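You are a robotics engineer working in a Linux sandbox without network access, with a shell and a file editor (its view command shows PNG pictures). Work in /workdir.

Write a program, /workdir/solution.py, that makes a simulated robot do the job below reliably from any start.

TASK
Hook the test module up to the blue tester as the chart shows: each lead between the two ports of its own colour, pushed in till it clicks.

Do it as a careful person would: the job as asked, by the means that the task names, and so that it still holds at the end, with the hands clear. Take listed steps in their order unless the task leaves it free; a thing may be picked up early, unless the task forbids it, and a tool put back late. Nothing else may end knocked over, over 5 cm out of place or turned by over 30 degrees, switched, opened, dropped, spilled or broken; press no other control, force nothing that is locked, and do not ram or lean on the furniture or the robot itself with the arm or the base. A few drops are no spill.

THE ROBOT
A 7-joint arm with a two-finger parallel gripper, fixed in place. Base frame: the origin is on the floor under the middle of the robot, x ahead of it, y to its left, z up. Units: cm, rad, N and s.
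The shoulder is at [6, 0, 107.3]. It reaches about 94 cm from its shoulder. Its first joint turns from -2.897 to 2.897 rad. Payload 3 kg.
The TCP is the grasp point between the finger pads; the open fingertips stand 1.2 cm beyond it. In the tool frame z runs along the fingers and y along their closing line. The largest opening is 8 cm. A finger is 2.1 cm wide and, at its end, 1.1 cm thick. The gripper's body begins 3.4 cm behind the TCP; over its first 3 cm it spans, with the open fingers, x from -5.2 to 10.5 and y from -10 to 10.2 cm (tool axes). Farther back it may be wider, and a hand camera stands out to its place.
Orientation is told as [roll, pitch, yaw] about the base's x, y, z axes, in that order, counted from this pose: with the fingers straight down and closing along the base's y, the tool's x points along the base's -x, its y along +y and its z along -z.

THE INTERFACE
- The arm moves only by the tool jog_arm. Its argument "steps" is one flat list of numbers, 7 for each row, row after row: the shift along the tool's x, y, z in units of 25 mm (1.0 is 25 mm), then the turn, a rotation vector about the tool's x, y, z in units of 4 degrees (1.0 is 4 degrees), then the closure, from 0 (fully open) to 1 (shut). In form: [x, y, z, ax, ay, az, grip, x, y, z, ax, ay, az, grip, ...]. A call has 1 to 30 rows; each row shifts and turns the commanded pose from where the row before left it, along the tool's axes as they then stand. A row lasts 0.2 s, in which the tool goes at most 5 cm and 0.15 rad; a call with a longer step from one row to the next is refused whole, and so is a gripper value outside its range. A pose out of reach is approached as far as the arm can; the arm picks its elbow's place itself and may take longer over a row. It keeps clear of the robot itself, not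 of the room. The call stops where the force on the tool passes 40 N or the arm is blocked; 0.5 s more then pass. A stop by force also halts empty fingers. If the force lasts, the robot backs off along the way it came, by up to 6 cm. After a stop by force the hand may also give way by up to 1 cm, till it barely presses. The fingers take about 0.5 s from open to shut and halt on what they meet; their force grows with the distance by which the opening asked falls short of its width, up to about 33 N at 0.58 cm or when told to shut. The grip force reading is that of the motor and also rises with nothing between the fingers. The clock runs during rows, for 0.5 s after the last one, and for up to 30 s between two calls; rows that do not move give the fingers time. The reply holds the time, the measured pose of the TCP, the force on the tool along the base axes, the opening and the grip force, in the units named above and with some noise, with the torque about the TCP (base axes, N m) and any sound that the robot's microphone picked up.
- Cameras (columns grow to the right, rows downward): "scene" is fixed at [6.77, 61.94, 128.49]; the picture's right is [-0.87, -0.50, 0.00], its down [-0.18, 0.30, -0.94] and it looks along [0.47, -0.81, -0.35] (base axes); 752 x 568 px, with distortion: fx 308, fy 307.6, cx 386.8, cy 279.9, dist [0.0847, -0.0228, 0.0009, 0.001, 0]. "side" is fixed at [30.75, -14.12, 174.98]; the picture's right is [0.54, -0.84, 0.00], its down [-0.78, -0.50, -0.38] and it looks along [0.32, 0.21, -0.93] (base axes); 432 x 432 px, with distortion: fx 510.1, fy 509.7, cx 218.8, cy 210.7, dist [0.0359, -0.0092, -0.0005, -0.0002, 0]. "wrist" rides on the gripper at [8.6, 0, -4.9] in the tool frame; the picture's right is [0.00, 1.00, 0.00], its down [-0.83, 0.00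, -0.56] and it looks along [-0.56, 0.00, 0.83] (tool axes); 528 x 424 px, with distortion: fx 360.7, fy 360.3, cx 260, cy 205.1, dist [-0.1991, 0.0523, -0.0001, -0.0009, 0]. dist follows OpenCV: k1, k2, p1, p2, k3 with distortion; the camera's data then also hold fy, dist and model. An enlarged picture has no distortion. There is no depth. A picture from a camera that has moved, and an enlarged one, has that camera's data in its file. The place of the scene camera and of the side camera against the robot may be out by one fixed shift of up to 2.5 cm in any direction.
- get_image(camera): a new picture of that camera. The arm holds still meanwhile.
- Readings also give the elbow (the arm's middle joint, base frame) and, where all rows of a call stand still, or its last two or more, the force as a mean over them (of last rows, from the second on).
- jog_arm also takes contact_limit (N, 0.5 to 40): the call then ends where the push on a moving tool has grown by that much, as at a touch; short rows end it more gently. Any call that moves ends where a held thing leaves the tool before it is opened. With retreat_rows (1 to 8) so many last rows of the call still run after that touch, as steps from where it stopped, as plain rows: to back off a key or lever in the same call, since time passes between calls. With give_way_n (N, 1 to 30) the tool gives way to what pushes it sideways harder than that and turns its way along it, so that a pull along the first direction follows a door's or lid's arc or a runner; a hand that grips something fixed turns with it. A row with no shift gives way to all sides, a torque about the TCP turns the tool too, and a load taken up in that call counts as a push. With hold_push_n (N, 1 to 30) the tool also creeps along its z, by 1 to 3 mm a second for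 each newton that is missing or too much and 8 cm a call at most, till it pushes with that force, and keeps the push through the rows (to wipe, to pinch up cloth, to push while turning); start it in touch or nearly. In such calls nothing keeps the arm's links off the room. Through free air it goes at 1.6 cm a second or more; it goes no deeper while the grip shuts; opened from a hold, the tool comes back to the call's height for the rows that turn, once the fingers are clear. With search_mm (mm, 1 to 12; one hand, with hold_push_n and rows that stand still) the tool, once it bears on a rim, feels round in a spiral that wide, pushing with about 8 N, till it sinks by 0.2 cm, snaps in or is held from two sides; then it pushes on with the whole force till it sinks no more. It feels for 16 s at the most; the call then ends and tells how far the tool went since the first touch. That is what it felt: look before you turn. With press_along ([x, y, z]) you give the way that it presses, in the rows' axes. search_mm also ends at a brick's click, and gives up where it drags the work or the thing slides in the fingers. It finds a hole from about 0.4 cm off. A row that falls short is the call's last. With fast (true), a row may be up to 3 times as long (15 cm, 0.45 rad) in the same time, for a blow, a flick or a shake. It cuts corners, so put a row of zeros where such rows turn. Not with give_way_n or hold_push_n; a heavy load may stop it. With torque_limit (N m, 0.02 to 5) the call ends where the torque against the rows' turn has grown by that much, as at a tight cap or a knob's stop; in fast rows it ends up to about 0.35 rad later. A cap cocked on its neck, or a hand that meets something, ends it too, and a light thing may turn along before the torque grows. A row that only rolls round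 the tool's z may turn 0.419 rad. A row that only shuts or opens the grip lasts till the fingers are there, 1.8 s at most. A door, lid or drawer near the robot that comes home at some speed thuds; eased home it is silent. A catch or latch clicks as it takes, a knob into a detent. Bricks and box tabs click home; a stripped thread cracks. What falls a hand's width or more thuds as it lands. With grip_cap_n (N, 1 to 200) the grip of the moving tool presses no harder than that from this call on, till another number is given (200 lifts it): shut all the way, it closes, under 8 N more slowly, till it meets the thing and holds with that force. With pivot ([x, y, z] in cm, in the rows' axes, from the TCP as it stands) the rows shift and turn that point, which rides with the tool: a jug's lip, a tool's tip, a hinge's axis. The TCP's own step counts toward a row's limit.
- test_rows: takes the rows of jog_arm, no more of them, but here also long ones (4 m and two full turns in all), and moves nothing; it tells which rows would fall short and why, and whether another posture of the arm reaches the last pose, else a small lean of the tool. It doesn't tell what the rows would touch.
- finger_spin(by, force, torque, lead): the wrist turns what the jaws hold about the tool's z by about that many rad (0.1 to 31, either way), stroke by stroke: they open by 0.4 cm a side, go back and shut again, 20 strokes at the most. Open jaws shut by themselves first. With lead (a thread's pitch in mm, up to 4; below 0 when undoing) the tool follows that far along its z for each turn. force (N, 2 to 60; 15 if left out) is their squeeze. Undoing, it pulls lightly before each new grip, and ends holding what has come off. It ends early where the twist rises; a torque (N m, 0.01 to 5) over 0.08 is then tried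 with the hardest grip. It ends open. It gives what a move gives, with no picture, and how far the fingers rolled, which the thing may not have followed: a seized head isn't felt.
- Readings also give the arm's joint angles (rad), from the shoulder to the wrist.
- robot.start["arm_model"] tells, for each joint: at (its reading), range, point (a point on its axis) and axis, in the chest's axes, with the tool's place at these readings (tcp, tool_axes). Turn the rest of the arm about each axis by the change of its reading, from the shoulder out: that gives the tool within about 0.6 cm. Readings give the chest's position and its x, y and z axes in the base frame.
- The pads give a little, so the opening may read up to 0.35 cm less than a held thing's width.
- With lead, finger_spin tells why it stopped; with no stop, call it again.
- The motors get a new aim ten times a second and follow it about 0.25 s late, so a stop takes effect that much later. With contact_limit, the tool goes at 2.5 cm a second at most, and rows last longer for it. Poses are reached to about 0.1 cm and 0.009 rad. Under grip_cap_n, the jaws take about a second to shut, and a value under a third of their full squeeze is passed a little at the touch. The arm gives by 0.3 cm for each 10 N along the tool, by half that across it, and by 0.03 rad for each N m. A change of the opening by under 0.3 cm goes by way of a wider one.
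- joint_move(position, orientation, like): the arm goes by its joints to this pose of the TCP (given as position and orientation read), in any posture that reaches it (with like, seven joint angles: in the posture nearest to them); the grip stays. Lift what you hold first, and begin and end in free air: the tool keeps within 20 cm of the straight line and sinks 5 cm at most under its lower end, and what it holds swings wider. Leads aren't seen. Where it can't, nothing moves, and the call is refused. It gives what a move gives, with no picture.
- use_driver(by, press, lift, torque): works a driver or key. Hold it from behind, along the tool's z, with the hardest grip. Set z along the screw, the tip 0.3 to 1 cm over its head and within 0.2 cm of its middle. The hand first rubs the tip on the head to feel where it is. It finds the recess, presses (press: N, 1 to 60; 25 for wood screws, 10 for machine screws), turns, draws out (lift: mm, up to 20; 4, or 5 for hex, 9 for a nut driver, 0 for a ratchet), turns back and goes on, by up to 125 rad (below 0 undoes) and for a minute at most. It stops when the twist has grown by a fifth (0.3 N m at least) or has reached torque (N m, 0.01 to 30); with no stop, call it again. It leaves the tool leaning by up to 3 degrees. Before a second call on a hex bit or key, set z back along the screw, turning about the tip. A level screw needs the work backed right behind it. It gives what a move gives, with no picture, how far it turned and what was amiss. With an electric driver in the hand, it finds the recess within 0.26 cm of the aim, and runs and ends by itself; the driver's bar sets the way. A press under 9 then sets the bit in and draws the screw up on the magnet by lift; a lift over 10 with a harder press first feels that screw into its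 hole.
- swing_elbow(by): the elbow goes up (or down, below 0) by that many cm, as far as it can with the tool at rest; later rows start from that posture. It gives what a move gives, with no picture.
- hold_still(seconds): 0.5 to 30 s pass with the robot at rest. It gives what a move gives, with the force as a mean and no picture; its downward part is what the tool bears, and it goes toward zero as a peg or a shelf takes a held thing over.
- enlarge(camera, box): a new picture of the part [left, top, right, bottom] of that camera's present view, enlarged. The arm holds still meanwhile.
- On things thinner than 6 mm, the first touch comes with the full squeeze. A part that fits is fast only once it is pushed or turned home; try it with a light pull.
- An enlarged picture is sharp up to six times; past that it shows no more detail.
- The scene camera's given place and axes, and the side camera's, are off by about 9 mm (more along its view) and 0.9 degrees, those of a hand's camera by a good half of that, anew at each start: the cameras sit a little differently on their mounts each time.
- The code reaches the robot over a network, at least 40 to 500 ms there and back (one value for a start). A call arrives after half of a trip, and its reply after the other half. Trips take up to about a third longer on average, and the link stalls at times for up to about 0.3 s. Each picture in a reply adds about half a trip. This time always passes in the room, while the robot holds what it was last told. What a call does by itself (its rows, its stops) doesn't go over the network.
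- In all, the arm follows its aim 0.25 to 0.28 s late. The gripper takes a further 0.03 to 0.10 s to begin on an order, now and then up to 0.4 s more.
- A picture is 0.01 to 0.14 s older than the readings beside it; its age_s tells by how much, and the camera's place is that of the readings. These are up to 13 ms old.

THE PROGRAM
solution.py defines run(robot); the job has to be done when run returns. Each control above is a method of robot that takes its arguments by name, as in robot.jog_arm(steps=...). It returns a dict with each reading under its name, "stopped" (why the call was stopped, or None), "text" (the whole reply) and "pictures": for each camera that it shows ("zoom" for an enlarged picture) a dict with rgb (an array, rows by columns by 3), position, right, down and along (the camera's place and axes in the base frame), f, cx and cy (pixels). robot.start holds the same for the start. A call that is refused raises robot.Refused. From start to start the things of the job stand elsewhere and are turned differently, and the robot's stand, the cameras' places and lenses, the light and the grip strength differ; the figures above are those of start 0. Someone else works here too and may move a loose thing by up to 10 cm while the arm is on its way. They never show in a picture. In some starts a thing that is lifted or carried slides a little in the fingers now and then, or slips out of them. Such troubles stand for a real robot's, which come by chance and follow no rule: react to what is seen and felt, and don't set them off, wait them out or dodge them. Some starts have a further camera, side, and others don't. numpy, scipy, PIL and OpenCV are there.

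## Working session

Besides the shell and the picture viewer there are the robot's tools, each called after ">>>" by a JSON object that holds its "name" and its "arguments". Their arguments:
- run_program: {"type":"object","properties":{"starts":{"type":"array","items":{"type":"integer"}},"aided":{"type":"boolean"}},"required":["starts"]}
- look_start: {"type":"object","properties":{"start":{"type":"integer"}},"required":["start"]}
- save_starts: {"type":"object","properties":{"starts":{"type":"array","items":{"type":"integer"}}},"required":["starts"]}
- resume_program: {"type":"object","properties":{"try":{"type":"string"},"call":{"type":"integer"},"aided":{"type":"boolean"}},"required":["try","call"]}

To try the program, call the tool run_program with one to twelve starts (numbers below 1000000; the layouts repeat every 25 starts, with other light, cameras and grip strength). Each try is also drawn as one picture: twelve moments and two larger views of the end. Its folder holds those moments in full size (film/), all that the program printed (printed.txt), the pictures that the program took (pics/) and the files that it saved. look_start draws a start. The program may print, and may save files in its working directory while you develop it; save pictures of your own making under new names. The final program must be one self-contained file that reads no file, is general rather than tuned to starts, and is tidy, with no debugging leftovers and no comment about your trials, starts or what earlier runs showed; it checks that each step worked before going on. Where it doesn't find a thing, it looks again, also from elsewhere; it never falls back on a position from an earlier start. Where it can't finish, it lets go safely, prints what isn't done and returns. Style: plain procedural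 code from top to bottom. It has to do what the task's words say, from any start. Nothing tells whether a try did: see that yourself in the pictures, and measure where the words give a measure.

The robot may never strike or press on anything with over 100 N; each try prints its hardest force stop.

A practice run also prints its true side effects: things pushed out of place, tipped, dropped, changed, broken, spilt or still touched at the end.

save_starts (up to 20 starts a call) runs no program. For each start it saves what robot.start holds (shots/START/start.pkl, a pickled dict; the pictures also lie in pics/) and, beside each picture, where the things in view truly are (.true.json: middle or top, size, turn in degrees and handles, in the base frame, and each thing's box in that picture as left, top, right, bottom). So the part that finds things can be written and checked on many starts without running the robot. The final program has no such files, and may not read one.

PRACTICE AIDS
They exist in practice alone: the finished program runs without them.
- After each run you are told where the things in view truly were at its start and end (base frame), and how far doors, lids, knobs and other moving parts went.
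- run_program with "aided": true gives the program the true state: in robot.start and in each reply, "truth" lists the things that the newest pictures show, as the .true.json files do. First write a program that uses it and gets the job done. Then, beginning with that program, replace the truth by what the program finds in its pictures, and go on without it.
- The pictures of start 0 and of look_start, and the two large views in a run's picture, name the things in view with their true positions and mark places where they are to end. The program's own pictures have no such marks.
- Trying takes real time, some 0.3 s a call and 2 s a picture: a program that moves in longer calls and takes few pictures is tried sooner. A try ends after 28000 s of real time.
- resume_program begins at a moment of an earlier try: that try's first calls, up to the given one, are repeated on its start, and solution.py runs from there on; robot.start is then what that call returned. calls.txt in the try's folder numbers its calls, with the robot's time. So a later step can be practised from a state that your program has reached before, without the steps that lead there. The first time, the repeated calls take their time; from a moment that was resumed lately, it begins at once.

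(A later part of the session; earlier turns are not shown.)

```bash
cd /workdir; sed -n 1,440p dev/p3.py
```

```text
# ---------------------------------------------------------------- room for the hand

@functools.lru_cache(maxsize=None)
def hand_points(opening):
    """Points over the surface of the fingers, their slides, the gripper's body and the camera, in tool axes."""
    fingers = [[x, side * (opening / 2 + share * (1.6 - 0.42 * z)), z]
               for side in (-1, 1) for x in (-1.05, 0.0, 1.05) for share in (0.0, 1.0) for z in (1.2, 0.3, -0.6, -2.0)]
    fingers += [[x, side * (opening / 2 + y), -2.6] for side in (-1, 1) for x in (-1.1, 0.0, 1.1) for y in (3.8, 5.0, 6.2)]
    body = [[x, y, z] for x, z, half in HAND_EDGES for y in np.linspace(-half, half, 2 * int(half / 1.6) + 3)]
    return np.array(fingers + body)


def clearance(points, blocks):
    """The least gap between points and blocks; a block counts as reaching down to the bench."""
    if not blocks:
        return np.inf
    middles, axes, lows, highs = (np.array(part) for part in zip(*blocks))
    local = (points[None] - middles[:, None]) @ axes
    outside = np.maximum(lows[:, None] - local, local - highs[:, None])
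    outside[..., 2] = local[..., 2] - highs[:, None, 2]
    deepest = np.maximum(np.maximum(outside[..., 0], outside[..., 1]), outside[..., 2]).min()
    if deepest <= 0:
        return float(deepest)
    outside = np.maximum(outside, 0.0)
    return float(np.sqrt(np.einsum("bpi,bpi->bp", outside, outside).min()))


def gap_to_boxes(job, place):
    return clearance(np.r_[place[:2], job.bench][None], [box_block(box) for box in job.boxes.values()])


def gap_to_edge(job, place):
    return on_map(job, job.inland, [place])[0]


def other_plugs(job, plug):
    return [other for other in job.plugs if other.port != plug.port]


def plug_blocks(plugs):
    return [block for plug in plugs if plug.seen for block in body_and_pin(plug)]


def way_is_clear(job, poses, points, margin=0.5):
    """Whether points that ride with the tool pass the boxes and seated plugs along these poses."""
    blocks = fixed_blocks(job)
    for (start, first), (end, last) in zip(poses, poses[1:]):
        turn = Rotation.from_matrix(first.T @ last).as_rotvec()
        count = int(np.linalg.norm(end - start) / 1.5 + np.linalg.norm(turn) / 0.12) + 2
        for share in np.linspace(0.0, 1.0, count):
            axes = first @ cv2.Rodrigues(turn * share)[0]
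            if clearance(start + share * (end - start) + points @ axes.T, blocks) < margin:
                return False
    return True


def in_reach(job, poses):
    return all(posture_for(job, *pose) is not None for pose in poses)


def times_failed(job, position, axes):
    """How often the hand has already come down in vain at about this pose."""
    return sum(np.linalg.norm(position - place) < 1.6 and np.trace(axes.T @ turn) > 2.96 for place, turn in job.failed)


# ---------------------------------------------------------------- planning

def nominal_hold(colour, tilt, behind):
    """Where the middle of a plug sits in the tool's axes when it was picked up from the bench."""
    depth = 1.2 * np.cos(np.radians(tilt)) + 1.05 * np.sin(np.radians(tilt)) + TIP_GAP - BODY_RADIUS[colour]
    return hand_axes(0.0, tilt).T @ [behind, 0.0, -depth]


def plan_seating(job, port, tilt, held):
    """The hand's pose with a held plug home in its port, rolled about the plug as far as room demands.

    More room is asked for at a port where a push has already been in vain.
    """
    kind, colour = port
    box = job.boxes[kind]
    middle = seated_plug(job, kind, colour).middle
    blocks = [box_block(other) for other in job.boxes.values() if other is not box]
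    blocks += [plug_block(seated_plug(job, *other)) for other in job.seated - {port}]
    seatings = []
    for lean in range(-36, 37, 3):
        axes = hand_axes(box.heading, tilt, lean)
        position = middle - axes @ held
        points = position + hand_points(2 * BODY_RADIUS[colour] + 0.6) @ axes.T
        room = min(clearance(points, blocks) - 0.5 * min(job.vain_pushes[port], 2),
                   clearance(points, [box_block(box)]) + 0.4, points[:, 2].min() - job.bench - 0.3)
        seatings.append(SimpleNamespace(position=position, axes=axes, cost=0.02 * abs(lean) + 3.0 * max(0.0, 0.7 - room)))
        seatings[-1].lean, seatings[-1].room = lean, room  # DBG
    return min(seatings, key=lambda seating: seating.cost)


def port_grips(kind):
    """(cost, tilt, behind) of the grips for a box; only a well tilted hand clears the tall tester."""
    return ((0.0, 30.0, 0.8),) if kind == "tester" else ((0.0, 20.0, 0.6), (0.3, 30.0, 0.8), (0.3, 10.0, 0.6))


def make_grip(part, cost, turn, tilt, behind, square=False):
    """A way to hold a plug by its "body", "boot" or "lead", `behind` its middle and with the hand at `turn` to it.

    A `square` grip has to sit on two flats of the body.
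    """
    return SimpleNamespace(part=part, cost=cost, turn=turn, tilt=tilt, behind=behind, square=square)


def plugging_grips(job, plug):
    """Grips with which a plug can be pushed home."""
    grips = []
    for cost, tilt, behind in port_grips(plug.port[0]):
        seating = plan_seating(job, plug.port, tilt, nominal_hold(plug.colour, tilt, behind))
        cost += seating.cost + 3.0 * (posture_for(job, seating.position, seating.axes) is None)
        grips += [make_grip("body", cost + 0.07 * abs(turn), turn, tilt, behind, True) for turn in (0, -8, 8, -16, 16)]
    least = min(grip.cost for grip in grips)
    for grip in grips:
        grip.cost -= least
    return [grip for grip in grips if grip.cost < 1.8]


def shifting_grips(job, plug):
    """Grips that are good enough to lay a plug down somewhere else.

    Shutting the fingers turns a plug or bends a lead, so the hand may stand well askew to keep off a box.
    """
    places = [index for index in range(3, min(len(plug.lead), 32), 2)
              if all(np.linalg.norm(plug.lead[index][0] - port) > 15.0 for port in ports_in_use(job, plug.colour))]
    grips = []
    for turn, flip, tilt in itertools.product((0, -15, 15, -30, 30, -45, 45, -60, 60), (0, 180), (4.0, 17.0, 27.0)):
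        cost = 0.015 * tilt + flip / 400
        grips += [make_grip("lead", 1.6 * cost + 0.0002 * turn ** 2 + 0.9 + 0.1 * index, turn + flip, tilt,
                            BODY_LENGTH / 2 + BOOT_LENGTH + index) for index in places]
        cost += 0.0007 * turn ** 2
        if plug.seen and abs(turn) < 50:
            grips.append(make_grip("body", cost, turn + flip, tilt, 0.0))
        if plug.seen and abs(turn) < 20:
            grips += [make_grip("body", cost + 0.25, turn + flip, tilt, behind) for behind in (0.8, -0.8)]
            grips += [make_grip("boot", cost + 1.0, turn + flip, tilt, 3.4)] * (tilt < 20)
    return grips


def lead_beyond(plug, behind):
    """The traced lead from this far behind the plug's middle on."""
    return plug.lead[max(0, round(behind - BODY_LENGTH / 2 - BOOT_LENGTH)):]


def try_grip(job, plug, grip, spare, fixed, loose, margin):
    """The grasp that a grip gives with `spare` room between the fingers, with its cost; None if it does not fit."""
    radius = dict(body=BODY_RADIUS[plug.colour], boot=0.5, lead=0.45)[grip.part]
    skew = wrap(2 * grip.turn) / 2
    opening = round(2 * radius / np.cos(np.radians(skew)) + 2.1 * np.tan(np.radians(abs(skew))) + spare, 1)
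    if grip.part == "lead":
        place, heading = lead_beyond(plug, grip.behind)[0]
        position, heading, tips = np.array(place), heading + 180.0, job.bench
        axes = hand_axes(heading + grip.turn, grip.tilt)
        loose = loose + plug_blocks([plug])
    else:
        position, heading = plug_points(plug, [-grip.behind, 0.0, 0.0]), plug.heading
        tips = max(position[2] - BODY_RADIUS[plug.colour], job.bench) + TIP_GAP - 0.15 * (grip.part == "boot")
        axes = hand_axes(heading + grip.turn, min(grip.tilt + plug.rise * np.cos(np.radians(grip.turn)), 33.0))
    points = hand_points(opening) @ axes.T
    position[2] = tips - points[:, 2].min()
    room = min(clearance(points + position, fixed) - 0.3, clearance(points + position, loose))
    if room < margin:
        return None
    swept = position + np.array([[x, side * y, 1.2] for x in (-1.3, -0.6, 0.0, 0.6, 1.2) for side in (-1, 1)
                                 for y in np.linspace(radius, opening / 2 + 1.2, 8)]) @ axes.T
    under = position + np.array([[x, side * (opening / 2 + y), 1.2] for x in (-0.8, 0.0, 0.6, 1.1) for side in (-1, 1)
                                 for y in (-0.1, 0.3, 0.7, 1.1)]) @ axes.T
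    lying = on_map(job, job.others_lying[plug.colour], swept).mean()
    hanging = on_map(job, job.others_hanging[plug.colour], swept).mean()
    cost = (grip.cost + 0.3 * (spare < 1.0) + 0.8 * max(0.0, 0.6 - room) + 2.5 * times_failed(job, position, axes)
            + (60.0 if grip.part == "lead" or plug.covered else 8.0) * lying + 40.0 * hanging
            + 20.0 * (grip.part == "lead") * on_map(job, job.map[plug.colour], under).mean()
            + 0.2 * max(0.0, 4.0 - gap_to_edge(job, position)) * (grip.part == "lead"))
    return SimpleNamespace(cost=cost, position=position, axes=axes, opening=opening, plug=plug, grip=grip,
                           heading=heading + skew)


def plan_grasp(job, plug, grips, alone=False, margin=0.1):
    """The cheapest of these grips that has room, or None; `alone` takes any and ignores other loose plugs."""
    fixed = fixed_blocks(job)
    loose = [] if alone else plug_blocks(other_plugs(job, plug))
    best, unreachable = None, 0
    for grip, spare in itertools.product(sorted(grips, key=lambda grip: grip.cost), (1.8, 0.9)):
        if unreachable > 60 or best and (alone or grip.cost >= best.cost):
            break
        grasp = try_grip(job, plug, grip, spare, fixed, loose, margin)
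        if grasp and (best is None or grasp.cost < best.cost):
            if in_reach(job, [(grasp.position + height * UP, grasp.axes) for height in (0.0, 9.0)]):
                best, best.grips = grasp, grips
            else:
                unreachable += 1
    return best


def wrist_can_turn(grasp, position, axes):
    """Whether the last joint gets from the grasp to this pose the short way round."""
    return abs(wrist_angle(grasp.position, grasp.axes) - wrist_angle(position, axes)) < 175.0


def must_wait(port, other):
    """Whether a port has to be filled after another one."""
    return PORT_ORDER.index(other) < PORT_ORDER.index(port) and (other[0] == port[0] or other == PORT_ORDER[0])


def is_waiting(job, plug):
    return any(must_wait(plug.port, port) for port in PORT_ORDER if port not in job.seated)


def outward_of(job, port, places):
    """How far places lie to the outer side of a port."""
    box = job.boxes[port[0]]
    outward = leftward(box.heading) * np.sign((box.middle - job.centre) @ leftward(box.heading))
    return (places - port_place(box, port[1])) @ outward


def map_crowding(job, plug):
    """Map of how much it would hinder the other loose plugs to lay this one, or its lead, on each cell."""
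    crowding = np.zeros(job.inland.shape, np.float32)
    for other in other_plugs(job, plug):
        first = must_wait(plug.port, other.port)
        layer = np.zeros_like(crowding)
        lead = [place for place, _ in other.lead]
        for places, radius, weight in ((lead[:22 * first], 2.0, 0.35), (other.zone, 4.6, 0.4),
                                       (lead[:13], 2.0, 0.7 if first else 0.3), (other.zone, 3.2, 1.0)):
            for column, row in map_cells(job, np.reshape(places, (-1, 3))).round().astype(int).tolist():
                cv2.circle(layer, (column, row), round(radius / MAP_CELL), weight, -1)
        crowding += layer * (1.0 if first else 0.5 if is_waiting(job, plug) else 0.3)
    return crowding


def bow_between(start, outward, tails, way, length):
    """Points along leads of this length that leave their start `outward` and arrive at each tail along `way`."""
    share = np.linspace(0.0, 1.0, 18)[:, None, None]
    arm = np.full((len(tails), 1), 24.0)
    for step in (12.0, 6.0, 3.0, 1.5, 0.0):
        points = ((1 - share) ** 2 * ((1 + 2 * share) * start + 3 * share * arm * outward)
                  + share ** 2 * ((3 - 2 * share) * tails - 3 * (1 - share) * arm * way))
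        arm += step * np.sign(length - np.linalg.norm(np.diff(points, axis=0), axis=2).sum(0))[:, None]
    return points


def rate_lead(job, grasp, tails, heading, straight):
    """The cost of ending the curved part of a held lead at each of these tails, and points along that part.

    A lead whose other end is loose should not be pulled, least of all if that draws this end in
    between the ports. One that waits with its other end in a port is best drawn out, as slack would
    bow against the boxes or over the edge of the bench.
    """
    plug = grasp.plug
    anchors, waiting = ports_in_use(job, plug.colour), is_waiting(job, plug)
    lead = lead_beyond(plug, straight)[:18]
    root = lead[-1][0] if len(lead) > 6 else grasp.position - 16.0 * ahead(plug.lead[-1][1] + 180.0)
    span = np.linalg.norm(lead[0][0] - root) if len(lead) > 6 else 14.0
    if anchors and waiting:
        root = anchors[0] - 11.0 * ahead(job.heading) - PORT_HEIGHT * UP
    back = tails - root
    distance = np.linalg.norm(back, axis=1)
    costs = 0.02 * np.abs(wrap(np.degrees(np.arctan2(back[:, 1], back[:, 0])) - heading))
    if anchors:
        outward = -ahead(job.heading)
        course = bow_between(anchors[0] + (BODY_LENGTH + BOOT_LENGTH) * outward, outward, tails, ahead(heading),
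                             LEAD_LENGTH + 2.0 - straight)
        slack = LEAD_LENGTH - straight - np.linalg.norm(tails - anchors[0], axis=1)
        costs += np.where(slack > 4.0, 0.5 * ramp(on_map(job, job.inland, course), 3.0, 0.0).sum(0), np.inf)
        costs += 0.15 * np.abs(slack - 9.0) if waiting else np.maximum(0.05 * (distance - span), 0.15 * (span - distance))
        return costs, course[-7:]
    inner = any(other.colour == plug.colour and outward_of(job, other.port, other.middle) < 5.0
                for other in other_plugs(job, plug))
    costs += np.maximum((0.8 if inner else 0.3) * (distance - span), 0.08 * (span - distance))
    return costs, tails - np.arange(0.0, 15.0, 2.5)[:, None, None] * back / distance[:, None]


def rate_rests(job, grasp):
    """Free places for a held plug as (cost, middle, heading), the best first."""
    plug = grasp.plug
    taken = (job.others_lying[plug.colour] > 0.5) | (job.others_hanging[plug.colour] > 0.5) | (job.inland < 2.0)
    free = cv2.distanceTransform((~taken).astype(np.uint8), cv2.DIST_L2, 5) * MAP_CELL
    crowding = map_crowding(job, plug)
    straight = max(6.0, grasp.grip.behind + 2.0)
    spots = map_points(job, BODY_RADIUS[plug.colour])[::8, ::8].reshape(-1, 3)
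    spots = spots[(np.linalg.norm(spots - plug.middle, axis=1) < 32.0) & (on_map(job, free, spots) > 1.2)]
    radius = np.linalg.norm((spots - SHOULDER)[:, :2], axis=1)
    place_costs = (0.06 * np.abs(np.linalg.norm(spots - plug.middle, axis=1) - 5.0)
                   + 0.4 * np.maximum(0.0, np.abs(radius - 57.0) - 16.0)
                   + 0.3 * np.maximum(0.0, 1.0 - outward_of(job, plug.port, spots)) * is_waiting(job, plug))
    rests = []
    for heading in job.boxes[plug.port[0]].heading + np.arange(-100.0, 101.0, 20.0):
        way = ahead(heading)
        gaps = np.min([on_map(job, free, spots + x * way) for x in (-2.5, -0.7, 1.5)], axis=0)
        tails = spots - straight * way
        inland = np.minimum(on_map(job, job.inland, spots), on_map(job, job.inland, tails - 4.0 * way) + 2.0)
        lead_costs, course = rate_lead(job, grasp, tails, heading, straight)
        course = [*course, *(spots + x * way for x in np.arange(2.0, -straight, -2.0))]
        costs = (place_costs + lead_costs + np.maximum(0.0, 3.6 - gaps) + 0.3 * np.maximum(0.0, 9.0 - inland)
                 + 0.8 * on_map(job, crowding, course).sum(0))
        rests += [(costs[index], spots[index], heading) for index in np.flatnonzero((gaps > 1.2) & (costs < np.inf))]
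    return sorted(rests, key=lambda rest: rest[0])


def plan_rest(job, grasp):
    """The hand's poses that lay a plug where it is easy to pick up again, or None.

    A plug that dangles from its lead is let down nose first and drawn straight.
    """
    plug, behind = grasp.plug, grasp.grip.behind
    fixed, loose = fixed_blocks(job), plug_blocks(other_plugs(job, plug))
    _, tilt, next_behind = port_grips(plug.port[0])[0]
    next_hand = hand_points(4.0) - nominal_hold(plug.colour, tilt, next_behind)
    height = np.clip(0.85 * behind, 9.0, 18.0) if grasp.grip.part == "lead" else 6.0
    unreachable = 0
    for cost, middle, heading in rate_rests(job, grasp)[:3000]:
        next_axes = hand_axes(heading, tilt)
        next_points = middle + next_hand @ next_axes.T
        if clearance(next_points, fixed) < 1.2 or clearance(next_points * [1, 1, 0], fixed[:2]) < 2.0:
            continue
        position = np.r_[(middle - behind * ahead(heading))[:2], grasp.position[2] + 0.15]
        over = np.r_[(position + max(0.0, behind - 4.5) * ahead(heading))[:2], job.bench + height]
        axes = frame(heading - grasp.heading) @ grasp.axes
        points = position + hand_points(3.6) @ axes.T
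        if (clearance(points, fixed) < 0.6 or clearance(np.vstack([points, next_points]), loose) < 0.1
                or not wrist_can_turn(grasp, position, axes)
                or not way_is_clear(job, [(over, axes), (position, axes)], hand_points(2.0))):
            continue
        if in_reach(job, [(position, axes), (over, axes), (middle + 9.0 * UP, next_axes)]):
            return SimpleNamespace(cost=cost, position=position, over=over, axes=axes, middle=middle, heading=heading)
        unreachable += 1
        if unreachable > 40:
            break
    return None


def drag_risk(job, plug, other, behind=0.0):
    """From 0 to 1, how likely it is that lifting a plug from `behind` drags another whose lead lies across its own."""
    own = np.array([plug.middle] + [place for place, _ in plug.lead])
    along = np.arange(0.0, len(own) - 1, 0.2)
    own = np.stack([np.interp(along, range(len(own)), part) for part in own.T], axis=1)
    under = (on_map(job, job.map[other.colour], own) > 0.6) & (on_map(job, job.map[plug.colour], own) < 0.4)
    line = np.array(other.zone[:3] + [place for place, _ in other.lead[:27]])
    gaps = np.linalg.norm((own[:, None] - line)[..., :2], axis=2)
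    risks = (1.0 - np.abs(along - behind) / 26.0) * (1.0 - gaps.argmin(1) / 30.0) * under * (gaps.min(1) < 1.2)
    return float(risks.max(initial=0.0)) * (other.colour != plug.colour)


def lifting_cost(job, plug, behind=0.0):
    """What it costs that lifting a plug may drag others along, at worst off the bench."""
    return sum(drag_risk(job, plug, other, behind) * (7.0 + 8.0 * ramp(gap_to_edge(job, other.middle), 18.0, 8.0))
               for other in other_plugs(job, plug)) * (1.0 + behind / 20.0)


def plan_plugging(job, plug):
    grasp = plan_grasp(job, plug, plugging_grips(job, plug))
    box = job.boxes[plug.port[0]]
    if grasp is None or not wrist_can_turn(grasp, port_place(box, plug.colour), frame(box.heading)):
        return None
    grasp.cost += 3.0 * plug.covered + lifting_cost(job, plug)
    return grasp


def plan_shift(job, plug):
    """The grasp that is best for laying a plug down in a better place, or None."""
    kinds = collections.defaultdict(list)
    lifting = functools.lru_cache(maxsize=None)(lambda behind: lifting_cost(job, plug, behind))
    for grip in shifting_grips(job, plug):
        grip.cost += lifting(grip.behind * (grip.part == "lead"))
        kinds[abs(grip.turn) > 90, grip.part == "lead"].append(grip)
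    grasps = filter(None, (plan_grasp(job, plug, grips) for grips in kinds.values()))
    best = None
    for grasp in sorted(grasps, key=lambda grasp: grasp.cost):
        rest = plan_rest(job, grasp) if best is None or grasp.cost < best.cost else None
        if rest and (best is None or grasp.cost + 0.3 * rest.cost < best.cost):
            best, best.cost = grasp, grasp.cost + 0.3 * rest.cost
    return best


def rate_strokes(job, plug):
    """Ways to draw a plug's lead off the boxes, as (cost, place, its radius, way, across, length)."""
    fixed = fixed_blocks(job)
    box = min(job.boxes.values(), key=lambda box: clearance(plug.middle[None], [box_block(box)]))
    line = np.vstack([plug_points(plug, [[x, 0.0, 0.0] for x in (2.2, 1.2, 0.2, -0.8, -1.8)]),
                      [place for place, _ in plug.lead[:36]]])
    line[:, 2] = job.bench
    hooks = [(1.0, -2, plug.heading, BODY_RADIUS[plug.colour])] * plug.seen
    hooks += [(0.08 * abs(index - 3), index, plug.lead[index][1], 0.28) for index in range(1, min(len(plug.lead), 30), 2)]
    strokes = []
    for (hook_cost, index, heading, radius), swing in itertools.product(hooks, (0, -30, 30, -60, 60)):
        place, way = line[index + 5], ahead(box.heading + 180.0 + swing)
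        across = leftward(heading) * np.sign(leftward(heading) @ way)
        beyond = np.arange(len(line)) - index - 5
        follows = np.where(beyond < 0, np.maximum(0.3, 1.0 + beyond / 14.0), 1.0 - beyond / 12.0)
        reach = np.arange(-0.25, 14.0, 0.5)
        field = line[:, None] + reach[:, None] * way
        lying = on_map(job, job.others_lying[plug.colour], field) * np.where(beyond < 5, 1.0, 0.3)[:, None]
        for length in (2.5, 4.0, 5.5, 7.5, 10.0):
            if across @ way < 0.6 or gap_to_edge(job, place + length * way) < 7.0:
                break
            gap = clearance((place + length * way)[None], fixed)
            moved = np.where(follows > 0, length * follows, -9.0)[:, None]
            track = [place + x * way + y * np.cross(UP, way) for x in np.arange(-3.0, length, 0.5) for y in (-1.2, 0.0, 1.2)]
            cost = (hook_cost + 0.008 * abs(swing) + 2.0 * (1.0 - across @ way)
                    + 0.9 * max(0.0, GRIP_GAP - gap) + 0.15 * max(0.0, 12.5 - gap)
                    + 0.2 * np.sum(lying * (reach < moved + 0.8)) + 0.08 * np.sum(lying * (reach < moved + 3.2))
                    + 0.5 * on_map(job, job.others_hanging[plug.colour], track).sum())
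            strokes.append((cost, place, radius, way, across, length))
    return box, strokes


def plan_rake(job, plug):
    """A stroke of the shut fingers that draws a plug's lead away from the boxes, or None.

    The hand rights itself on the way, as fingers that lean over a lead would wedge it on the bench.
    """
    fixed, loose = fixed_blocks(job), plug_blocks(job.plugs)
    box, strokes = rate_strokes(job, plug)
    strokes = [(cost + 0.005 * abs(turn) + 0.012 * tilt + 0.7 - gap, place, radius + gap, way, across, length + gap, turn, tilt)
               for cost, place, radius, way, across, length in strokes
               for turn in (0, -30, 30) for tilt in (5.0, 14.0, 23.0, 31.0) for gap in (0.7, 0.2)]
    shut = hand_points(0.0)
    best = None
    for cost, place, offset, way, across, length, turn, tilt in sorted(strokes, key=lambda stroke: stroke[0]):
        if best and cost >= best.cost:
            break
        poses = []
        for distance, steepness in ((0.0, tilt), (min(0.13 * tilt, 3.5, length - 0.1), 5.0), (length, 5.0)):
            axes = hand_axes(box.heading + turn, steepness)
            tips = shut[shut[:, 2] > 1.0] @ axes.T
            low = tips[:, 2].min()
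            position = place + distance * way - (np.max(tips @ across - 0.5 * (tips[:, 2] - low)) + offset) * across
            poses.append((np.r_[position[:2], job.bench + 0.12 - low], axes))
        points = poses[0][0] + shut @ poses[0][1].T
        if clearance(points, fixed) < 0.1 or clearance(points, loose) < 0:
            continue
        cost += 2.0 * times_failed(job, *poses[0])
        cost += 10.0 * on_map(job, job.others_lying[plug.colour], points[shut[:, 2] > 1.0]).mean()
        if (best is None or cost < best.cost) and way_is_clear(job, poses, shut, 0.1) and in_reach(job, poses):
            best = SimpleNamespace(cost=cost, poses=poses, way=way, plug=plug)
```

```bash
cd /workdir; sed -n 441,870p dev/p3.py
```

```text
    return best


def plan_detour(job, plug, over):
    """A place in front of the port where the hand is turned.

    It lies farther out if the lead runs close past the port, so that its slack is laid in a plain bow.
    """
    box = job.boxes[plug.port[0]]
    ends = ports_in_use(job, plug.colour) + [other.middle for other in other_plugs(job, plug) if other.colour == plug.colour]
    passes = min(np.linalg.norm(place - port_place(box, plug.colour)) for place, _ in plug.lead)
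    if ends and outward_of(job, plug.port, plug.middle) > 9.0 and passes < 16.0:
        for depth in np.arange(18.0, 5.0, -2.0):
            place = over - depth * ahead(box.heading) + 2.0 * UP
            if np.linalg.norm(place - ends[0]) < LEAD_LENGTH - 8.0 and gap_to_edge(job, place) > 6.0:
                joints = posture_for(job, place, hand_axes(box.heading, UPRIGHT))
                if joints is not None and joints[1] > 0.12:
                    return place
    return over - 5.0 * ahead(box.heading)


# ---------------------------------------------------------------- handling the plugs

def rise_clear(job, height=20.0):
    """Lift the hand straight up or, if a joint of the wrist is at its stop, by the shoulder and the elbow alone."""
    if job.tcp[2] > job.bench + height - 0.5 or go(job, np.r_[job.aim[0][:2], job.bench + height], job.aim[1]):
        return
    print('  ESCAPE', job.tcp, job.joints)  # DBG
    joints, poses = job.joints.copy(), []
    start, turn, jacobian = arm_pose(job, joints)
    for _ in range(int(job.bench + height - job.tcp[2]) // 2):
        joints[[0, 1, 3]] += np.linalg.lstsq(jacobian[:3, [0, 1, 3]], 2.0 * UP - 0.8 * ahead(job.heading), rcond=None)[0]
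        position, axes, jacobian = arm_pose(job, joints)
        poses.append((job.tcp + position - start, axes @ turn.T @ job.axes))
    follow(job, poses, contact_limit=10.0)


def let_go(job, opening):
    set_opening(job, opening)
    go(job, job.aim[0] + 2.5 * UP, job.aim[1], step=1.5)
    rise_clear(job)


def is_holding(job, grasp):
    body, lead = 2 * BODY_RADIUS[grasp.plug.colour], 2 * LEAD_RADIUS[grasp.plug.colour]
    least, most = dict(body=(body - 0.32, body + (0.04 if grasp.grip.square else 0.16)),
                       boot=(0.06, 0.95), lead=(0.06, lead + 0.1))[grasp.grip.part]
    return least < job.reply["opening"] < most


def hover(job, position, axes, opening):
    """Bring the hand high over a pose.

    The arm first goes far enough out for the upper arm to lean forward, as it would else twist
    into a joint's stop on the way down; there the hand is turned less far if the wrist demands it.
    """
    for out, turn in itertools.product(np.arange(0.0, 33.0, 4.0), (0.0, 15.0, -15.0, 30.0, -30.0)):
        pose = (position + 21.0 * UP + out * ahead(bearing_of(position)), frame(turn) @ axes)
        joints = posture_for(job, *pose)
        same_side = abs(wrist_angle(*pose) - wrist_angle(position, axes)) < 90.0
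        if joints is not None and joints[1] > 0.12 and same_side:
            arrived = travel(job, *pose)
            job.grip = 1.0 - opening / 8.0
            return arrived and go(job, position + HOVER_HEIGHT * UP, axes)
    return False


def close_in(job, grasp):
    """Look at a plug twice on the way down to it; returns the grasp planned anew, or None if it is gone."""
    rough = plug = grasp.plug
    grips = [grip for grip in grasp.grips if abs(wrap(grip.turn - grasp.grip.turn)) < 20.0]
    views = []
    for height, slack in ((9.0, (2.0, 2.0, 0.05, 20.0, 1.0)), (4.0, (2.0, 2.0, 0.15, 20.0, 5.0))):
        job.grip = 1.0 - grasp.opening / 8.0
        if not go(job, grasp.position + height * UP, grasp.axes, step=1.0, contact_limit=10.0):
            print('  touch on the way down', (job.tcp - grasp.position).round(2), job.reply['wrist_force'])  # DBG
            return None
        views.append(photograph(job))
        guess = make_plug(plug.colour, np.r_[plug.middle[:2], rough.middle[2]], plug.heading)
        plug = fit_plug(job, views, guess, slack)
        print(f'  look q{plug.quality:.2f} d{((plug.middle-rough.middle)@frame(plug.heading)).round(2)} h{plug.heading-rough.heading:.1f} r{plug.rise:.1f}')  # DBG
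        if len(views) == 2 and abs(plug.middle[2] - rough.middle[2]) < 0.17 and abs(plug.rise) < 6.0:
            plug = fit_plug(job, views, guess, (2.0, 2.0, 0.01, 20.0, 0.05))
        plug.port, plug.covered, plug.lead = rough.port, rough.covered, rough.lead
        grasp = plan_grasp(job, plug, grips, margin=-0.12) if plug.quality > 0.45 else None
        if grasp is None:
            return None
    return grasp


def take_hold(job, grasp):
    """Come down on a plug or its lead and shut the fingers; returns the grasp as made, or None."""
    if not hover(job, grasp.position, grasp.axes, grasp.opening):
        return None
    if grasp.grip.part != "lead":
        grasp = close_in(job, grasp)
    if grasp is None:
        return None
    if abs(job.reply["opening"] - grasp.opening) > 0.2:
        set_opening(job, grasp.opening)
    above = grasp.position + 2.4 * UP
    if not go(job, above, grasp.axes, step=1.0, contact_limit=8.0):
        print('  early touch', (job.tcp - grasp.position).round(2), job.reply['wrist_force'])  # DBG
        return None
    trim(job, above, grasp.axes)
    if go(job, job.aim[0] - 2.4 * UP, job.aim[1], step=0.4, contact_limit=5.0):
        trim(job, grasp.position, grasp.axes, 0.14)
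    elif job.tcp[2] > grasp.position[2] + 0.25:
        print('  touch', (job.tcp - grasp.position).round(2), job.reply['wrist_force'], grasp.grip.turn, grasp.grip.tilt, grasp.opening)  # DBG
        return None
    set_opening(job, 0.0)
    print(f'  grip {job.reply["opening"]} {((job.tcp-grasp.position)@frame(grasp.plug.heading)).round(2)} F{job.reply["wrist_force"]} c{grasp.cost:.1f} {grasp.grip.part}{grasp.grip.behind:.0f} turn {grasp.grip.turn} tilt {grasp.grip.tilt} op {grasp.opening} cov {grasp.plug.covered}')  # DBG
    if not is_holding(job, grasp):
        set_opening(job, grasp.opening)
        return None
    return grasp


def pick_up(job, plan):
    """Take hold as planned and note how the plug sits in the hand; a pose that fails is remembered."""
    grasp = take_hold(job, plan)
    if grasp is None:
        job.failed.append((plan.position, plan.axes))
        return None
    plug = grasp.plug
    grasp.held = job.axes.T @ (plug.middle - job.tcp) * [1.0, 0.0, 1.0]
    grasp.tilt = np.degrees(np.arcsin(-job.axes[2, 0])) - plug.rise
    grasp.plug_axes = job.axes.T @ frame(grasp.heading, plug.rise)
    return grasp


def carry(job, grasp, stations):
    """Take a held plug through poses in the air, or as much higher as the boxes demand; returns whether it got there."""
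    points = hand_points(2.0)
    if grasp.grip.part == "body":
        corners = np.array(list(itertools.product(*zip(*plug_block(grasp.plug)[2:]))))
        points = np.vstack([points, grasp.held + corners @ grasp.plug_axes.T])
    backward = -job.aim[1] @ grasp.plug_axes[:, 0]
    if grasp.plug.covered:
        grasp.plug.covered = False
        drawn_back = job.aim[0] + 5.0 * backward + 0.4 * UP
        if way_is_clear(job, [job.aim, (drawn_back, job.aim[1])], points, 0.2):
            go(job, drawn_back, job.aim[1], step=1.0, contact_limit=4.0)
    height = min(stations[-1][0][2], job.bench + 9.0)
    for higher, slack in itertools.product((0.0, 2.0, 5.0, 8.0, 11.0), (1.5, 0.0)):
        lifted = (np.r_[(job.aim[0] + slack * backward)[:2], height], job.aim[1])
        poses = [(position + higher * UP, axes) for position, axes in [lifted] + stations]
        if way_is_clear(job, poses, points) and way_is_clear(job, [job.aim, poses[0]], points, 0.1):
            break
    arrived = follow(job, poses, step=2.0, contact_limit=4.0)
    if not arrived and not job.reply["stopped"] and job.tcp[2] > poses[0][0][2] - 1.0:
        print('  carry again', job.tcp.round(), str(job.reply["stopped"])[:60])  # DBG
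        take_reading(job, job.robot.swing_elbow(by=25.0))
        arrived = follow(job, poses[-1:], step=2.0, contact_limit=4.0)
    print(f'  carry h{higher} {arrived} {str(job.reply["stopped"])[:60]} {job.reply["opening"]} F{job.reply["wrist_force"]} q{job.joints.round(1)}')  # DBG
    return arrived and is_holding(job, grasp)


def lay_down(job, grasp, rest=None):
    """Lay a held plug on the bench, at a planned place or else where it was picked up."""
    origin = SimpleNamespace(position=grasp.position + 0.15 * UP, over=grasp.position + 7.0 * UP, axes=grasp.axes)
    low = origin.position[2]
    for place in filter(None, (rest, origin)):
        if is_holding(job, grasp) and carry(job, grasp, [(place.over, place.axes)]):
            follow(job, [(place.over, place.axes), (place.position, place.axes)], step=0.5, contact_limit=4.0)
            break
    else:
        if job.reply["opening"] > 0.06:
            go(job, np.r_[job.aim[0][:2], low], job.aim[1], step=0.5, contact_limit=4.0)
    let_go(job, job.reply["opening"] + 1.6)


def shift(job, grasp):
    """Move a plug to a place where it can be gripped well."""
    grasp = pick_up(job, grasp)
    if grasp:
        rest = plan_rest(job, grasp)
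        note(job, 'rest', rest)  # DBG
        lay_down(job, grasp, rest)


def rake(job, stroke):
    """Draw a lead away from a box with the shut fingers."""
    start, axes = stroke.poses[0]
    job.failed.append((start, axes))
    if not hover(job, start, axes, 0.0):
        return
    trim(job, start + HOVER_HEIGHT * UP, axes)
    go(job, job.aim[0] - HOVER_HEIGHT * UP, job.aim[1], step=0.5, contact_limit=5.0)
    print('  rake down', ((job.tcp - start)@frame(job.heading)).round(2), bool(job.reply['stopped']), round(np.degrees(np.arcsin(-axes[2,0]))), (stroke.poses[-1][0]-start).round(0))  # DBG
    if job.tcp[2] < start[2] + 0.7:
        follow(job, stroke.poses[1:], step=0.5, contact_limit=6.0)
        print('  rake end', ((job.tcp - stroke.poses[-1][0])@frame(job.heading)).round(2), bool(job.reply['stopped']), job.reply['wrist_force'])  # DBG
    go(job, job.aim[0] - 0.4 * stroke.way * (np.linalg.norm(job.tcp - start) > 2.0) + 1.5 * UP, job.aim[1])


def push_home(job, port, home, pin):
    """Push the held plug in, little by little, until it clicks; returns whether it did."""
    way = ahead(job.boxes[port[0]].heading)

    def short():
        return (home - job.tcp) @ way

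    def press(limit):
        while not job.snaps and -1.2 < short() < pin and -np.dot(job.reply["wrist_force"], way) < limit:
            if not go(job, job.aim[0] + 0.15 * way, job.aim[1]):
                break
            print(f' {short():.2f}:{-np.dot(job.reply["wrist_force"], way):.0f}', end='')  # DBG

    job.snaps = 0
    go(job, job.aim[0] + (short() - 0.5) * way, job.aim[1], step=0.3, contact_limit=8.0)
    print(f'  push {bool(job.reply["stopped"])} {short():.2f}:{-np.dot(job.reply["wrist_force"], way):.0f}', end='')  # DBG
    press(20.0)
    if not job.snaps:
        print(f' M{(np.array(job.reply["moment"])@frame(heading_of(way))).round(2)}', end='')  # DBG
        send_rows(job, [[0, 0, 0, 0, 0, 0, job.grip]] * 4, hold_push_n=14.0, search_mm=4.0,
                  press_along=(job.axes.T @ way).tolist())
        job.aim = (job.tcp, job.axes)
        print(f'  search {((job.tcp-home)@frame(heading_of(way))).round(2)} op {job.reply["opening"]}', end='')  # DBG
        press(26.0)
    print(' snaps', job.snaps)  # DBG
    job.vain_pushes[port] += not job.snaps
    return job.snaps > 0


def leave_port(job, box, colour):
    way = ahead(box.heading)
    away = -job.axes[:, 2] + (job.axes[:, 2] @ way - 0.1) * way
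    set_opening(job, 2 * BODY_RADIUS[colour] + 1.0)
    off = job.aim[0] + 3.5 * away / np.linalg.norm(away)
    follow(job, [(off, job.aim[1]), (off + 7.0 * UP - 5.0 * way, hand_axes(box.heading, UPRIGHT))], step=1.5, contact_limit=10.0)
    rise_clear(job)


def plug_in(job, grasp):
    """Pick a plug up and push it into its port; if that fails, lay it down again."""
    grasp = pick_up(job, grasp)
    if grasp is None:
        return
    plug, box = grasp.plug, job.boxes[grasp.plug.port[0]]
    pin = PIN_LENGTH[plug.colour]
    seating = plan_seating(job, plug.port, grasp.tilt, grasp.held)
    if seating.lean or seating.room < .6: print(f'  seating lean {seating.lean} room {seating.room:.2f}')  # DBG
    ready = seating.position - (pin + 0.9) * ahead(box.heading)
    over = np.r_[ready[:2], job.bench + 9.0]
    stations = [(plan_detour(job, plug, over), hand_axes(box.heading, UPRIGHT)), (over, seating.axes)]
    if carry(job, grasp, stations) and go(job, ready, seating.axes, step=0.5, contact_limit=6.0):
        trim(job, ready, seating.axes, 0.05)
        photograph(job)  # DBG
        note(job, 'held', (plug.colour, plug.port[0], grasp.held, grasp.tilt, job.tcp, job.axes))  # DBG
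        if is_holding(job, grasp) and push_home(job, plug.port, seating.position, pin):
            job.seated.add(plug.port)
            job.tries = collections.Counter({move: count / 2 for move, count in job.tries.items()})
            leave_port(job, box, plug.colour)
            return
        go(job, ready, seating.axes, step=0.5)
    print('  failed at', ((job.tcp-ready)@frame(box.heading)).round(2), str(job.reply['stopped'])[:80], job.reply['opening'])  # DBG
    lay_down(job, grasp)


def push_again(job, kind, plug):
    """Grip a plug that stands out of its port and push it home."""
    box = job.boxes[kind]
    seating = min((plan_seating(job, (kind, plug.colour), tilt, nominal_hold(plug.colour, tilt, behind))
                   for _, tilt, behind in port_grips(kind)), key=lambda seating: seating.cost)
    position = seating.position + plug.middle - seated_plug(job, kind, plug.colour).middle
    above = position + 3.0 * np.cross(ahead(box.heading), seating.axes[:, 1])
    rise_clear(job)
    if hover(job, above - 4.0 * UP, seating.axes, 2 * BODY_RADIUS[plug.colour] + 1.4):
        if follow(job, [(above, seating.axes), (position, seating.axes)], step=0.5, contact_limit=5.0):
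            trim(job, position, seating.axes)
            set_opening(job, 0.0)
            push_home(job, (kind, plug.colour), seating.position, np.inf)
        leave_port(job, box, plug.colour)


# ---------------------------------------------------------------- the job

def assign_boxes(job):
    """Send the end of a lead that lies more to the left to the box on the left."""
    left = leftward(job.heading)
    kinds = sorted(job.boxes, key=lambda kind: -job.boxes[kind].middle @ left)
    for colour in COLOURS:
        ends = sorted((plug for plug in job.plugs if plug.colour == colour), key=lambda plug: -plug.middle @ left)
        free = [kind for kind in kinds if (kind, colour) not in job.seated]
        if len(ends) < len(free) and ends and (plug_points(ends[0], [12.0, 0.0, 0.0]) - job.centre) @ left < 0:
            free.reverse()
        for plug, kind in zip(ends, free):
            plug.port = (kind, colour)


def size_up_plugs(job):
    """Note for each loose plug its lead, whether the boxes leave room to grip it, and the places that this needs."""
    for plug in job.plugs:
        plug.lead = trace_lead(job, plug)
        plug.ready = plug.seen and plan_grasp(job, plug, plugging_grips(job, plug), alone=True) is not None
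        plug.zone = [*plug_points(plug, [[x, 0.0, 0.0] for x in (1.7, 0.0, -1.7)]), plug.lead[0][0]]
        if not plug.ready:
            plug.zone += [place for place, _ in plug.lead[1:7]]
            plug.zone += [place - max(0.0, GRIP_GAP - gap_to_boxes(job, place)) * ahead(job.heading) for place in plug.zone]


def survey(job):
    """Photograph the bench until every loose plug is found; stand-ins take the place of those that are not."""
    rise_clear(job)
    views = []
    for opening, stations in ((8.0, ((10, 21, 0, -12, 44), (10, -21, 0, -12, 44))),
                              (0.0, ((5, 0, 0, -12, 40),)),
                              (0.0, ((5, 38, 0, -15, 42), (5, -38, 0, -15, 42))),
                              (8.0, ((14, 16, 50, -10, 34), (14, -16, -50, -10, 34)))):
        if abs(job.reply["opening"] - opening) > 0.5:
            set_opening(job, opening)
        stations = sorted(stations, key=lambda station: -station[1] * ((job.tcp - job.centre) @ leftward(job.heading)))
        for back, left, turn, tilt, distance in stations:
            target = job.centre - back * ahead(job.heading) + left * leftward(job.heading)
            view = look_at(job, target, job.heading + turn, tilt, distance, travel)
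            if view:
                views.append(view)
                for kind in BOX_KINDS:
                    if spot_box(job, view, kind, 0.6):
                        measure_boxes(job, [kind])
                for port in job.seated: port_is_empty(job, view, port) and print('  EMPTY', port)  # DBG
                job.seated = {port for port in job.seated if not port_is_empty(job, view, port)}
        if views and read_bench(job, views):
            break
    if not views:
        raise GiveUp("the bench could not be looked at")
    for colour in COLOURS:
        if sum(plug.colour == colour for plug in job.plugs) + len(ports_in_use(job, colour)) < 2:
            job.plugs += filter(None, [guess_plug(job, colour)])
    assign_boxes(job)
    size_up_plugs(job)


def check_ports(job):
    """Look at each row of ports and note which hold a plug; returns the plugs that are not home."""
    standing_out = []
    for kind, box in job.boxes.items():
        rise_clear(job)
        unseen, looks = list(COLOURS), 0
        for left, tilt, distance in ((0, -27, 28), (0, -14, 27), (7, -5, 26), (-7, -5, 26), (0, 8, 26)):
            target = box.middle + left * leftward(box.heading) - 1.5 * ahead(box.heading)
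            view = look_at(job, target, box.heading, tilt, distance, travel) if unseen else None
            if view is None:
                continue
            looks += 1
            for colour in list(unseen):
                home = seated_plug(job, kind, colour)
                plug = fit_plug(job, [view], home, (1.0, 0.1, 0.1, 1.0, 1.0))
                out = (home.middle - plug.middle) @ ahead(box.heading)
                print(f'  check {kind[0]}-{colour} q{plug.quality:.2f} out {out:.2f}', end='')  # DBG
                if port_is_empty(job, view, (kind, colour)):
                    unseen.remove(colour)
                    job.seated.discard((kind, colour))
                elif plug.quality > 0.4:
                    unseen.remove(colour)
                    if out > 0.3:
                        standing_out.append((kind, plug))
        print()  # DBG
        if not looks:
            raise GiveUp(f"the ports of the {kind} could not be looked at")
    return standing_out


def hinders(job, other, plug):
    """Whether another loose plug, or its lead, lies where the fingers have to work on this one."""
    line = np.array(other.zone[:3] + [place for place, _ in other.lead[:22]])
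    gaps = np.linalg.norm((line[:, None] - plug.zone)[..., :2], axis=2).min(1)
    return gaps[:3].min() < 4.4 or gaps.min() < 3.4 or drag_risk(job, plug, other) > 0.15


def would_be_shut_in(job, other, port):
    """Whether a lead in this port would hang over a loose plug, or bar the way to one that is hard to grip."""
    place = port_place(job.boxes[port[0]], port[1])
    below = -9.0 < outward_of(job, port, other.middle) < 4.0 and np.linalg.norm(other.middle - place) < 20.0
    hard = [other.middle] + [point for point, _ in other.lead[:14 * (gap_to_boxes(job, other.middle) < GRIP_GAP)]]
    return below or not other.ready and np.linalg.norm(hard - place, axis=1).min() < 17.0


def list_moves(job, plug):
    """The moves that help a plug on its way, as (rank, action, plug moved); a lower rank goes first.

    A plug goes into its port when its turn has come. If that is awkward, it or a plug in its way is moved first.
    One that has to wait with a slack lead from a port is laid out well at once, while there is room to do so.
    """
    earlier = [port for port in PORT_ORDER[:PORT_ORDER.index(plug.port)] if port not in job.seated]
    rank = sum(10.0 if must_wait(plug.port, port) else 2.0 for port in earlier)
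    others = other_plugs(job, plug)
    shut_in = [other for other in others if would_be_shut_in(job, other, plug.port)]
    hindering = [other for other in others if hinders(job, other, plug)]
    moves, movers = [], [(rank + 1.5, other) for other in shut_in]
    if plug.ready:
        rank += 9.0 * bool(shut_in)
        moves.append((rank, plug_in, plug))
    for anchor in ports_in_use(job, plug.colour) * is_waiting(job, plug):
        span = np.linalg.norm(plug.middle - anchor)
        if span < 39.0 and not plug.ready:
            rank = -3.0
        elif span < 29.0:
            moves.append((-1.5, shift, plug))
    movers += [(rank + 2.0 * plug.ready, plug)] + [(rank + 1.5, other) for other in hindering]
    movers += [(level + 1.5, second) for level, mover in movers if mover is not plug
               for second in other_plugs(job, mover) if second is not plug and hinders(job, second, mover)]
    for level, mover in movers:
        moves += [(level, shift, mover), (level + 0.5 + 2.0 * mover.ready, rake, mover)]
    if gap_to_edge(job, plug.middle) < 3.0:
        moves.append((-4.0, shift, plug))
    return moves


def next_move(job):
    """The most pressing move that can be made, as (action, plan), or None."""
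    planners = {plug_in: plan_plugging, shift: plan_shift, rake: plan_rake}
    moves = [(rank + 2.0 * job.tries[action, mover.port], action, mover)
             for plug in job.plugs for rank, action, mover in list_moves(job, plug)]
    best, best_rank, planned = None, np.inf, set()
    for rank, action, plug in sorted(moves, key=lambda move: move[0]):
        if rank < best_rank and (action, plug.port) not in planned:
            planned.add((action, plug.port))
            plan = planners[action](job, plug)
            print(f'   {action.__name__[:2]} {plug.port[0][0]}-{plug.colour} {rank:.1f}+{plan.cost if plan else np.inf:.1f}', end='')  # DBG
            if plan and rank + plan.cost < best_rank:
                best, best_rank = (action, plan), rank + plan.cost
    print()  # DBG
    return best
```

```bash
cd /workdir; cat dev/p9.py dev/dbg.py dev/util.py dev/strip.py
```

```text
def new_job(robot):
    job = SimpleNamespace(robot=robot, grip=0.0, snaps=0, bench=0.0, mount=np.zeros(6), boxes={}, matches=[],
                          seated=set(), plugs=[], tries=collections.Counter(), vain_pushes=collections.Counter(),
                          failed=[])
    take_reading(job, robot.start)
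    job.aim = (job.tcp, job.axes)
    picture = robot.start["pictures"]["wrist"]
    job.camera_place = job.axes.T @ (picture["position"] - job.tcp)
    job.camera_along = job.axes.T @ picture["along"]
    return job


def connect_leads(job):
    """Look, make the most pressing move and look again, until every plug is seen to be home."""
    for _ in range(MOST_MOVES):
        if len(job.seated) == len(PORT_ORDER):
            standing_out = check_ports(job)
            if not standing_out and len(job.seated) == len(PORT_ORDER):
                return
            for kind, plug in standing_out:
                push_again(job, kind, plug)
            continue
        survey(job)
        dump(job, _); job.moves = _ + 1  # DBG
        move = next_move(job)
        if move is None:
            raise GiveUp("no loose plug can be found and reached")
        action, plan = move
        print(_, action.__name__, *plan.plug.port, 't', job.reply['time'], sum(p.seen for p in job.plugs), '/', 8 - len(job.seated))  # DBG
        job.tries[action, plan.plug.port] += 1
        action(job, plan)
    raise GiveUp("too many attempts")


def clear_off(job):
    """Set down whatever is still in the fingers and lift the hand away."""
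    job.aim = (job.tcp, job.axes)
    if job.grip == 1.0 and job.reply["opening"] > 0.06:
        go(job, np.r_[job.tcp[:2], job.bench + 2.2], job.axes, step=0.5, contact_limit=4.0)
        let_go(job, 3.5)
    rise_clear(job, 24.0)


def run(robot):
    job = new_job(robot)
    quiet()  # DBG
    try:
        search_boxes(job)
        measure_boxes(job, list(BOX_KINDS))
        set_station(job)
        connect_leads(job)
        loud('All done', job.reply['time'], job.moves)  # DBG
        print("All four leads are plugged in.")
    except (GiveUp, robot.Refused) as reason:
        missing = [f"{colour} in the {kind}" for kind, colour in PORT_ORDER if (kind, colour) not in job.seated]
        loud('NOT done', reason, missing)  # DBG
        print(f"Not done ({reason}). Not plugged in: {', '.join(missing) or 'none, but not all checked'}.")
    clear_off(job)


import builtins, pickle
_log = []
def print(*a, **k):
    if _log:
        builtins.print(*a, **k, file=_log[0], flush=True)
    else:
        builtins.print(*a, **k)
def quiet():
    _log.append(open('log.txt', 'w'))
def loud(*a):
    builtins.print(*a)
_notes = []
def note(job, name, value):
    _notes.append((name, job.reply['time'], value)); pickle.dump(_notes, open('notes.pkl', 'wb'))
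def drawmap(job):
    m=job.map; im=np.zeros(m['red'].shape+(3,))
    for k,c in dict(bench=(90,130,90),red=(0,0,255),yellow=(0,230,230),blue=(255,100,0)).items(): im+=m[k][...,None]*np.array(c)
    im+=((m['seen']==0)*70)[...,None]; im+=np.max(list(job.others_hanging.values()),axis=0)[...,None]*np.array([90,0,90]); im=np.clip(im,0,255).astype(np.uint8)
    for c,ax,lo,hi in fixed_blocks(job)+[plug_block(p) for p in job.plugs]:
        a=map_cells(job,c+np.array([[lo[0],lo[1],0],[hi[0],lo[1],0],[hi[0],hi[1],0],[lo[0],hi[1],0]])@ax.T); cv2.polylines(im,[a.round().astype(np.int32)],True,(255,255,255),1)
    return im[::-1,::-1][30:400,60:820].copy()
def dump(job, step):
    cv2.imwrite(f'map{step:02d}.png',drawmap(job))
    h=lambda m:{k:(v*255).astype(np.uint8) if k!='seen' else v.astype(np.float16) for k,v in m.items()}
    import gzip
    pickle.dump(dict(mount=job.mount,boxes=job.boxes,seated=job.seated,plugs=job.plugs,failed=job.failed,tries={(k[0].__name__,)+k[1:]:v for k,v in job.tries.items()},map=h(job.map),hang=h(job.others_hanging),inland=job.inland.astype(np.float16)),gzip.open(f'state{step:02d}.pkl.gz','wb',1))
import json,pickle,glob,cv2,numpy as np
def load(f):
    p=json.load(open(f[:-4]+'.json')); p={k:(np.array(v) if isinstance(v,list) else v) for k,v in p.items()}
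    p['rgb']=cv2.imread(f)[:,:,::-1].copy(); return p
def start(i): return pickle.load(open(f'/workdir/shots/{i}/start.pkl','rb'))
def loadview(S,job,f,opening=8.0):
    p=load(f); v=S.develop(p)
    A=np.stack([[0,1,0],[-.827,0,-.562],[-.562,0,.827]],1); v.tool=v.axes@A.T; v.tcp=v.place-v.tool@np.array([8.6,0,-4.9]); v.opening=opening; v.file=f
    return v
def truth(i):
    th={}
    for f in glob.glob(f'/workdir/shots/{i%25}/pics/*true.json'):
        for t in json.load(open(f))['things']: th[(t['name'],tuple(t['centre']))]=t
    return list(th.values())
def drawmap(S,job,extra=()):
    m=job.map; im=np.zeros(m['red'].shape+(3,))
    for k,c in dict(bench=(90,130,90),red=(0,0,255),yellow=(0,230,230),blue=(255,100,0)).items(): im+=m[k][...,None]*np.array(c)
    im+=((m['seen']==0)*70)[...,None]; im+=m['black'][...,None]*np.array([120,0,120]); im=np.clip(im,0,255).astype(np.uint8)
    for p in job.plugs:
        a=S.map_cells(job,S.plug_points(p,[[-1.7,-1,0],[1.7,-1,0],[3,0,0],[1.7,1,0],[-1.7,1,0]])); cv2.polylines(im,[a.round().astype(np.int32)],True,(255,255,255),1)
        for q,h in S.trace_lead(job,p,25): cv2.circle(im,tuple(S.map_cells(job,q).round().astype(int)),1,(255,255,255),-1)
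    return im[::-1,::-1].copy()
def load_state(S,d,step):
    import gzip,collections,types
    i=int(d.rstrip('/').split('start')[1]); job=S.new_job(types.SimpleNamespace(start=start(i%25)))
    st=pickle.load(gzip.open(f'{d}/state{step:02d}.pkl.gz')); job.mount=st['mount']; job.boxes=st['boxes']; job.seated=st['seated']; job.plugs=st['plugs']; S.set_station(job)
    f=lambda m:{k:(v/255 if k!='seen' else v).astype(np.float32) for k,v in m.items()}
    job.map=f(st['map']); job.others_hanging=f(st['hang']); job.inland=st['inland'].astype(np.float32)
    job.others_lying={c:np.max([job.map[o] for o in S.COLOURS if o!=c],axis=0) for c in S.COLOURS}
    job.tries=collections.Counter({(getattr(S,k[0],None),)+k[1:]:v for k,v in st['tries'].items()})
    job.failed=st.get('failed',[])
    for q in job.plugs: q.seen=getattr(q,'seen',True)
    S.assign_boxes(job); S.size_up_plugs(job)
    return job
"""dev/strip.py RUN... : all maps of several runs, small, labelled with the move made"""
import cv2,numpy as np,glob,sys,re
ims=[]
for a in sys.argv[1:]:
    a,_,rng=a.partition(':'); lo,hi=map(int,rng.split('-')) if rng else (0,99)
    d=sorted(glob.glob(f'/workdir/runs/*_start{a}/log.txt'))[-1][:-8]
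    mv={int(m[1]):f'{m[2][:2]} {m[3][0]}-{m[4]}' for m in re.finditer(r'^(\d+) (\w+) (\w+) (\w+)',open(d+'/log.txt').read(),re.M)}
    for f in sorted(glob.glob(d+'/map*.png')):
        i=int(f[-6:-4])
        if not lo<=i<=hi: continue
        im=cv2.resize(cv2.imread(f)[20:330,30:740],None,fx=.45,fy=.45,interpolation=cv2.INTER_AREA)
        cv2.putText(im,f'{a}:{i} {mv.get(i,"")}',(3,13),0,.45,(255,255,255),1,cv2.LINE_AA); ims.append(im)
while len(ims)%6: ims.append(ims[0]*0)
cv2.imwrite('/tmp/m.png',np.vstack([np.hstack(ims[j:j+6]) for j in range(0,len(ims),6)]))
```

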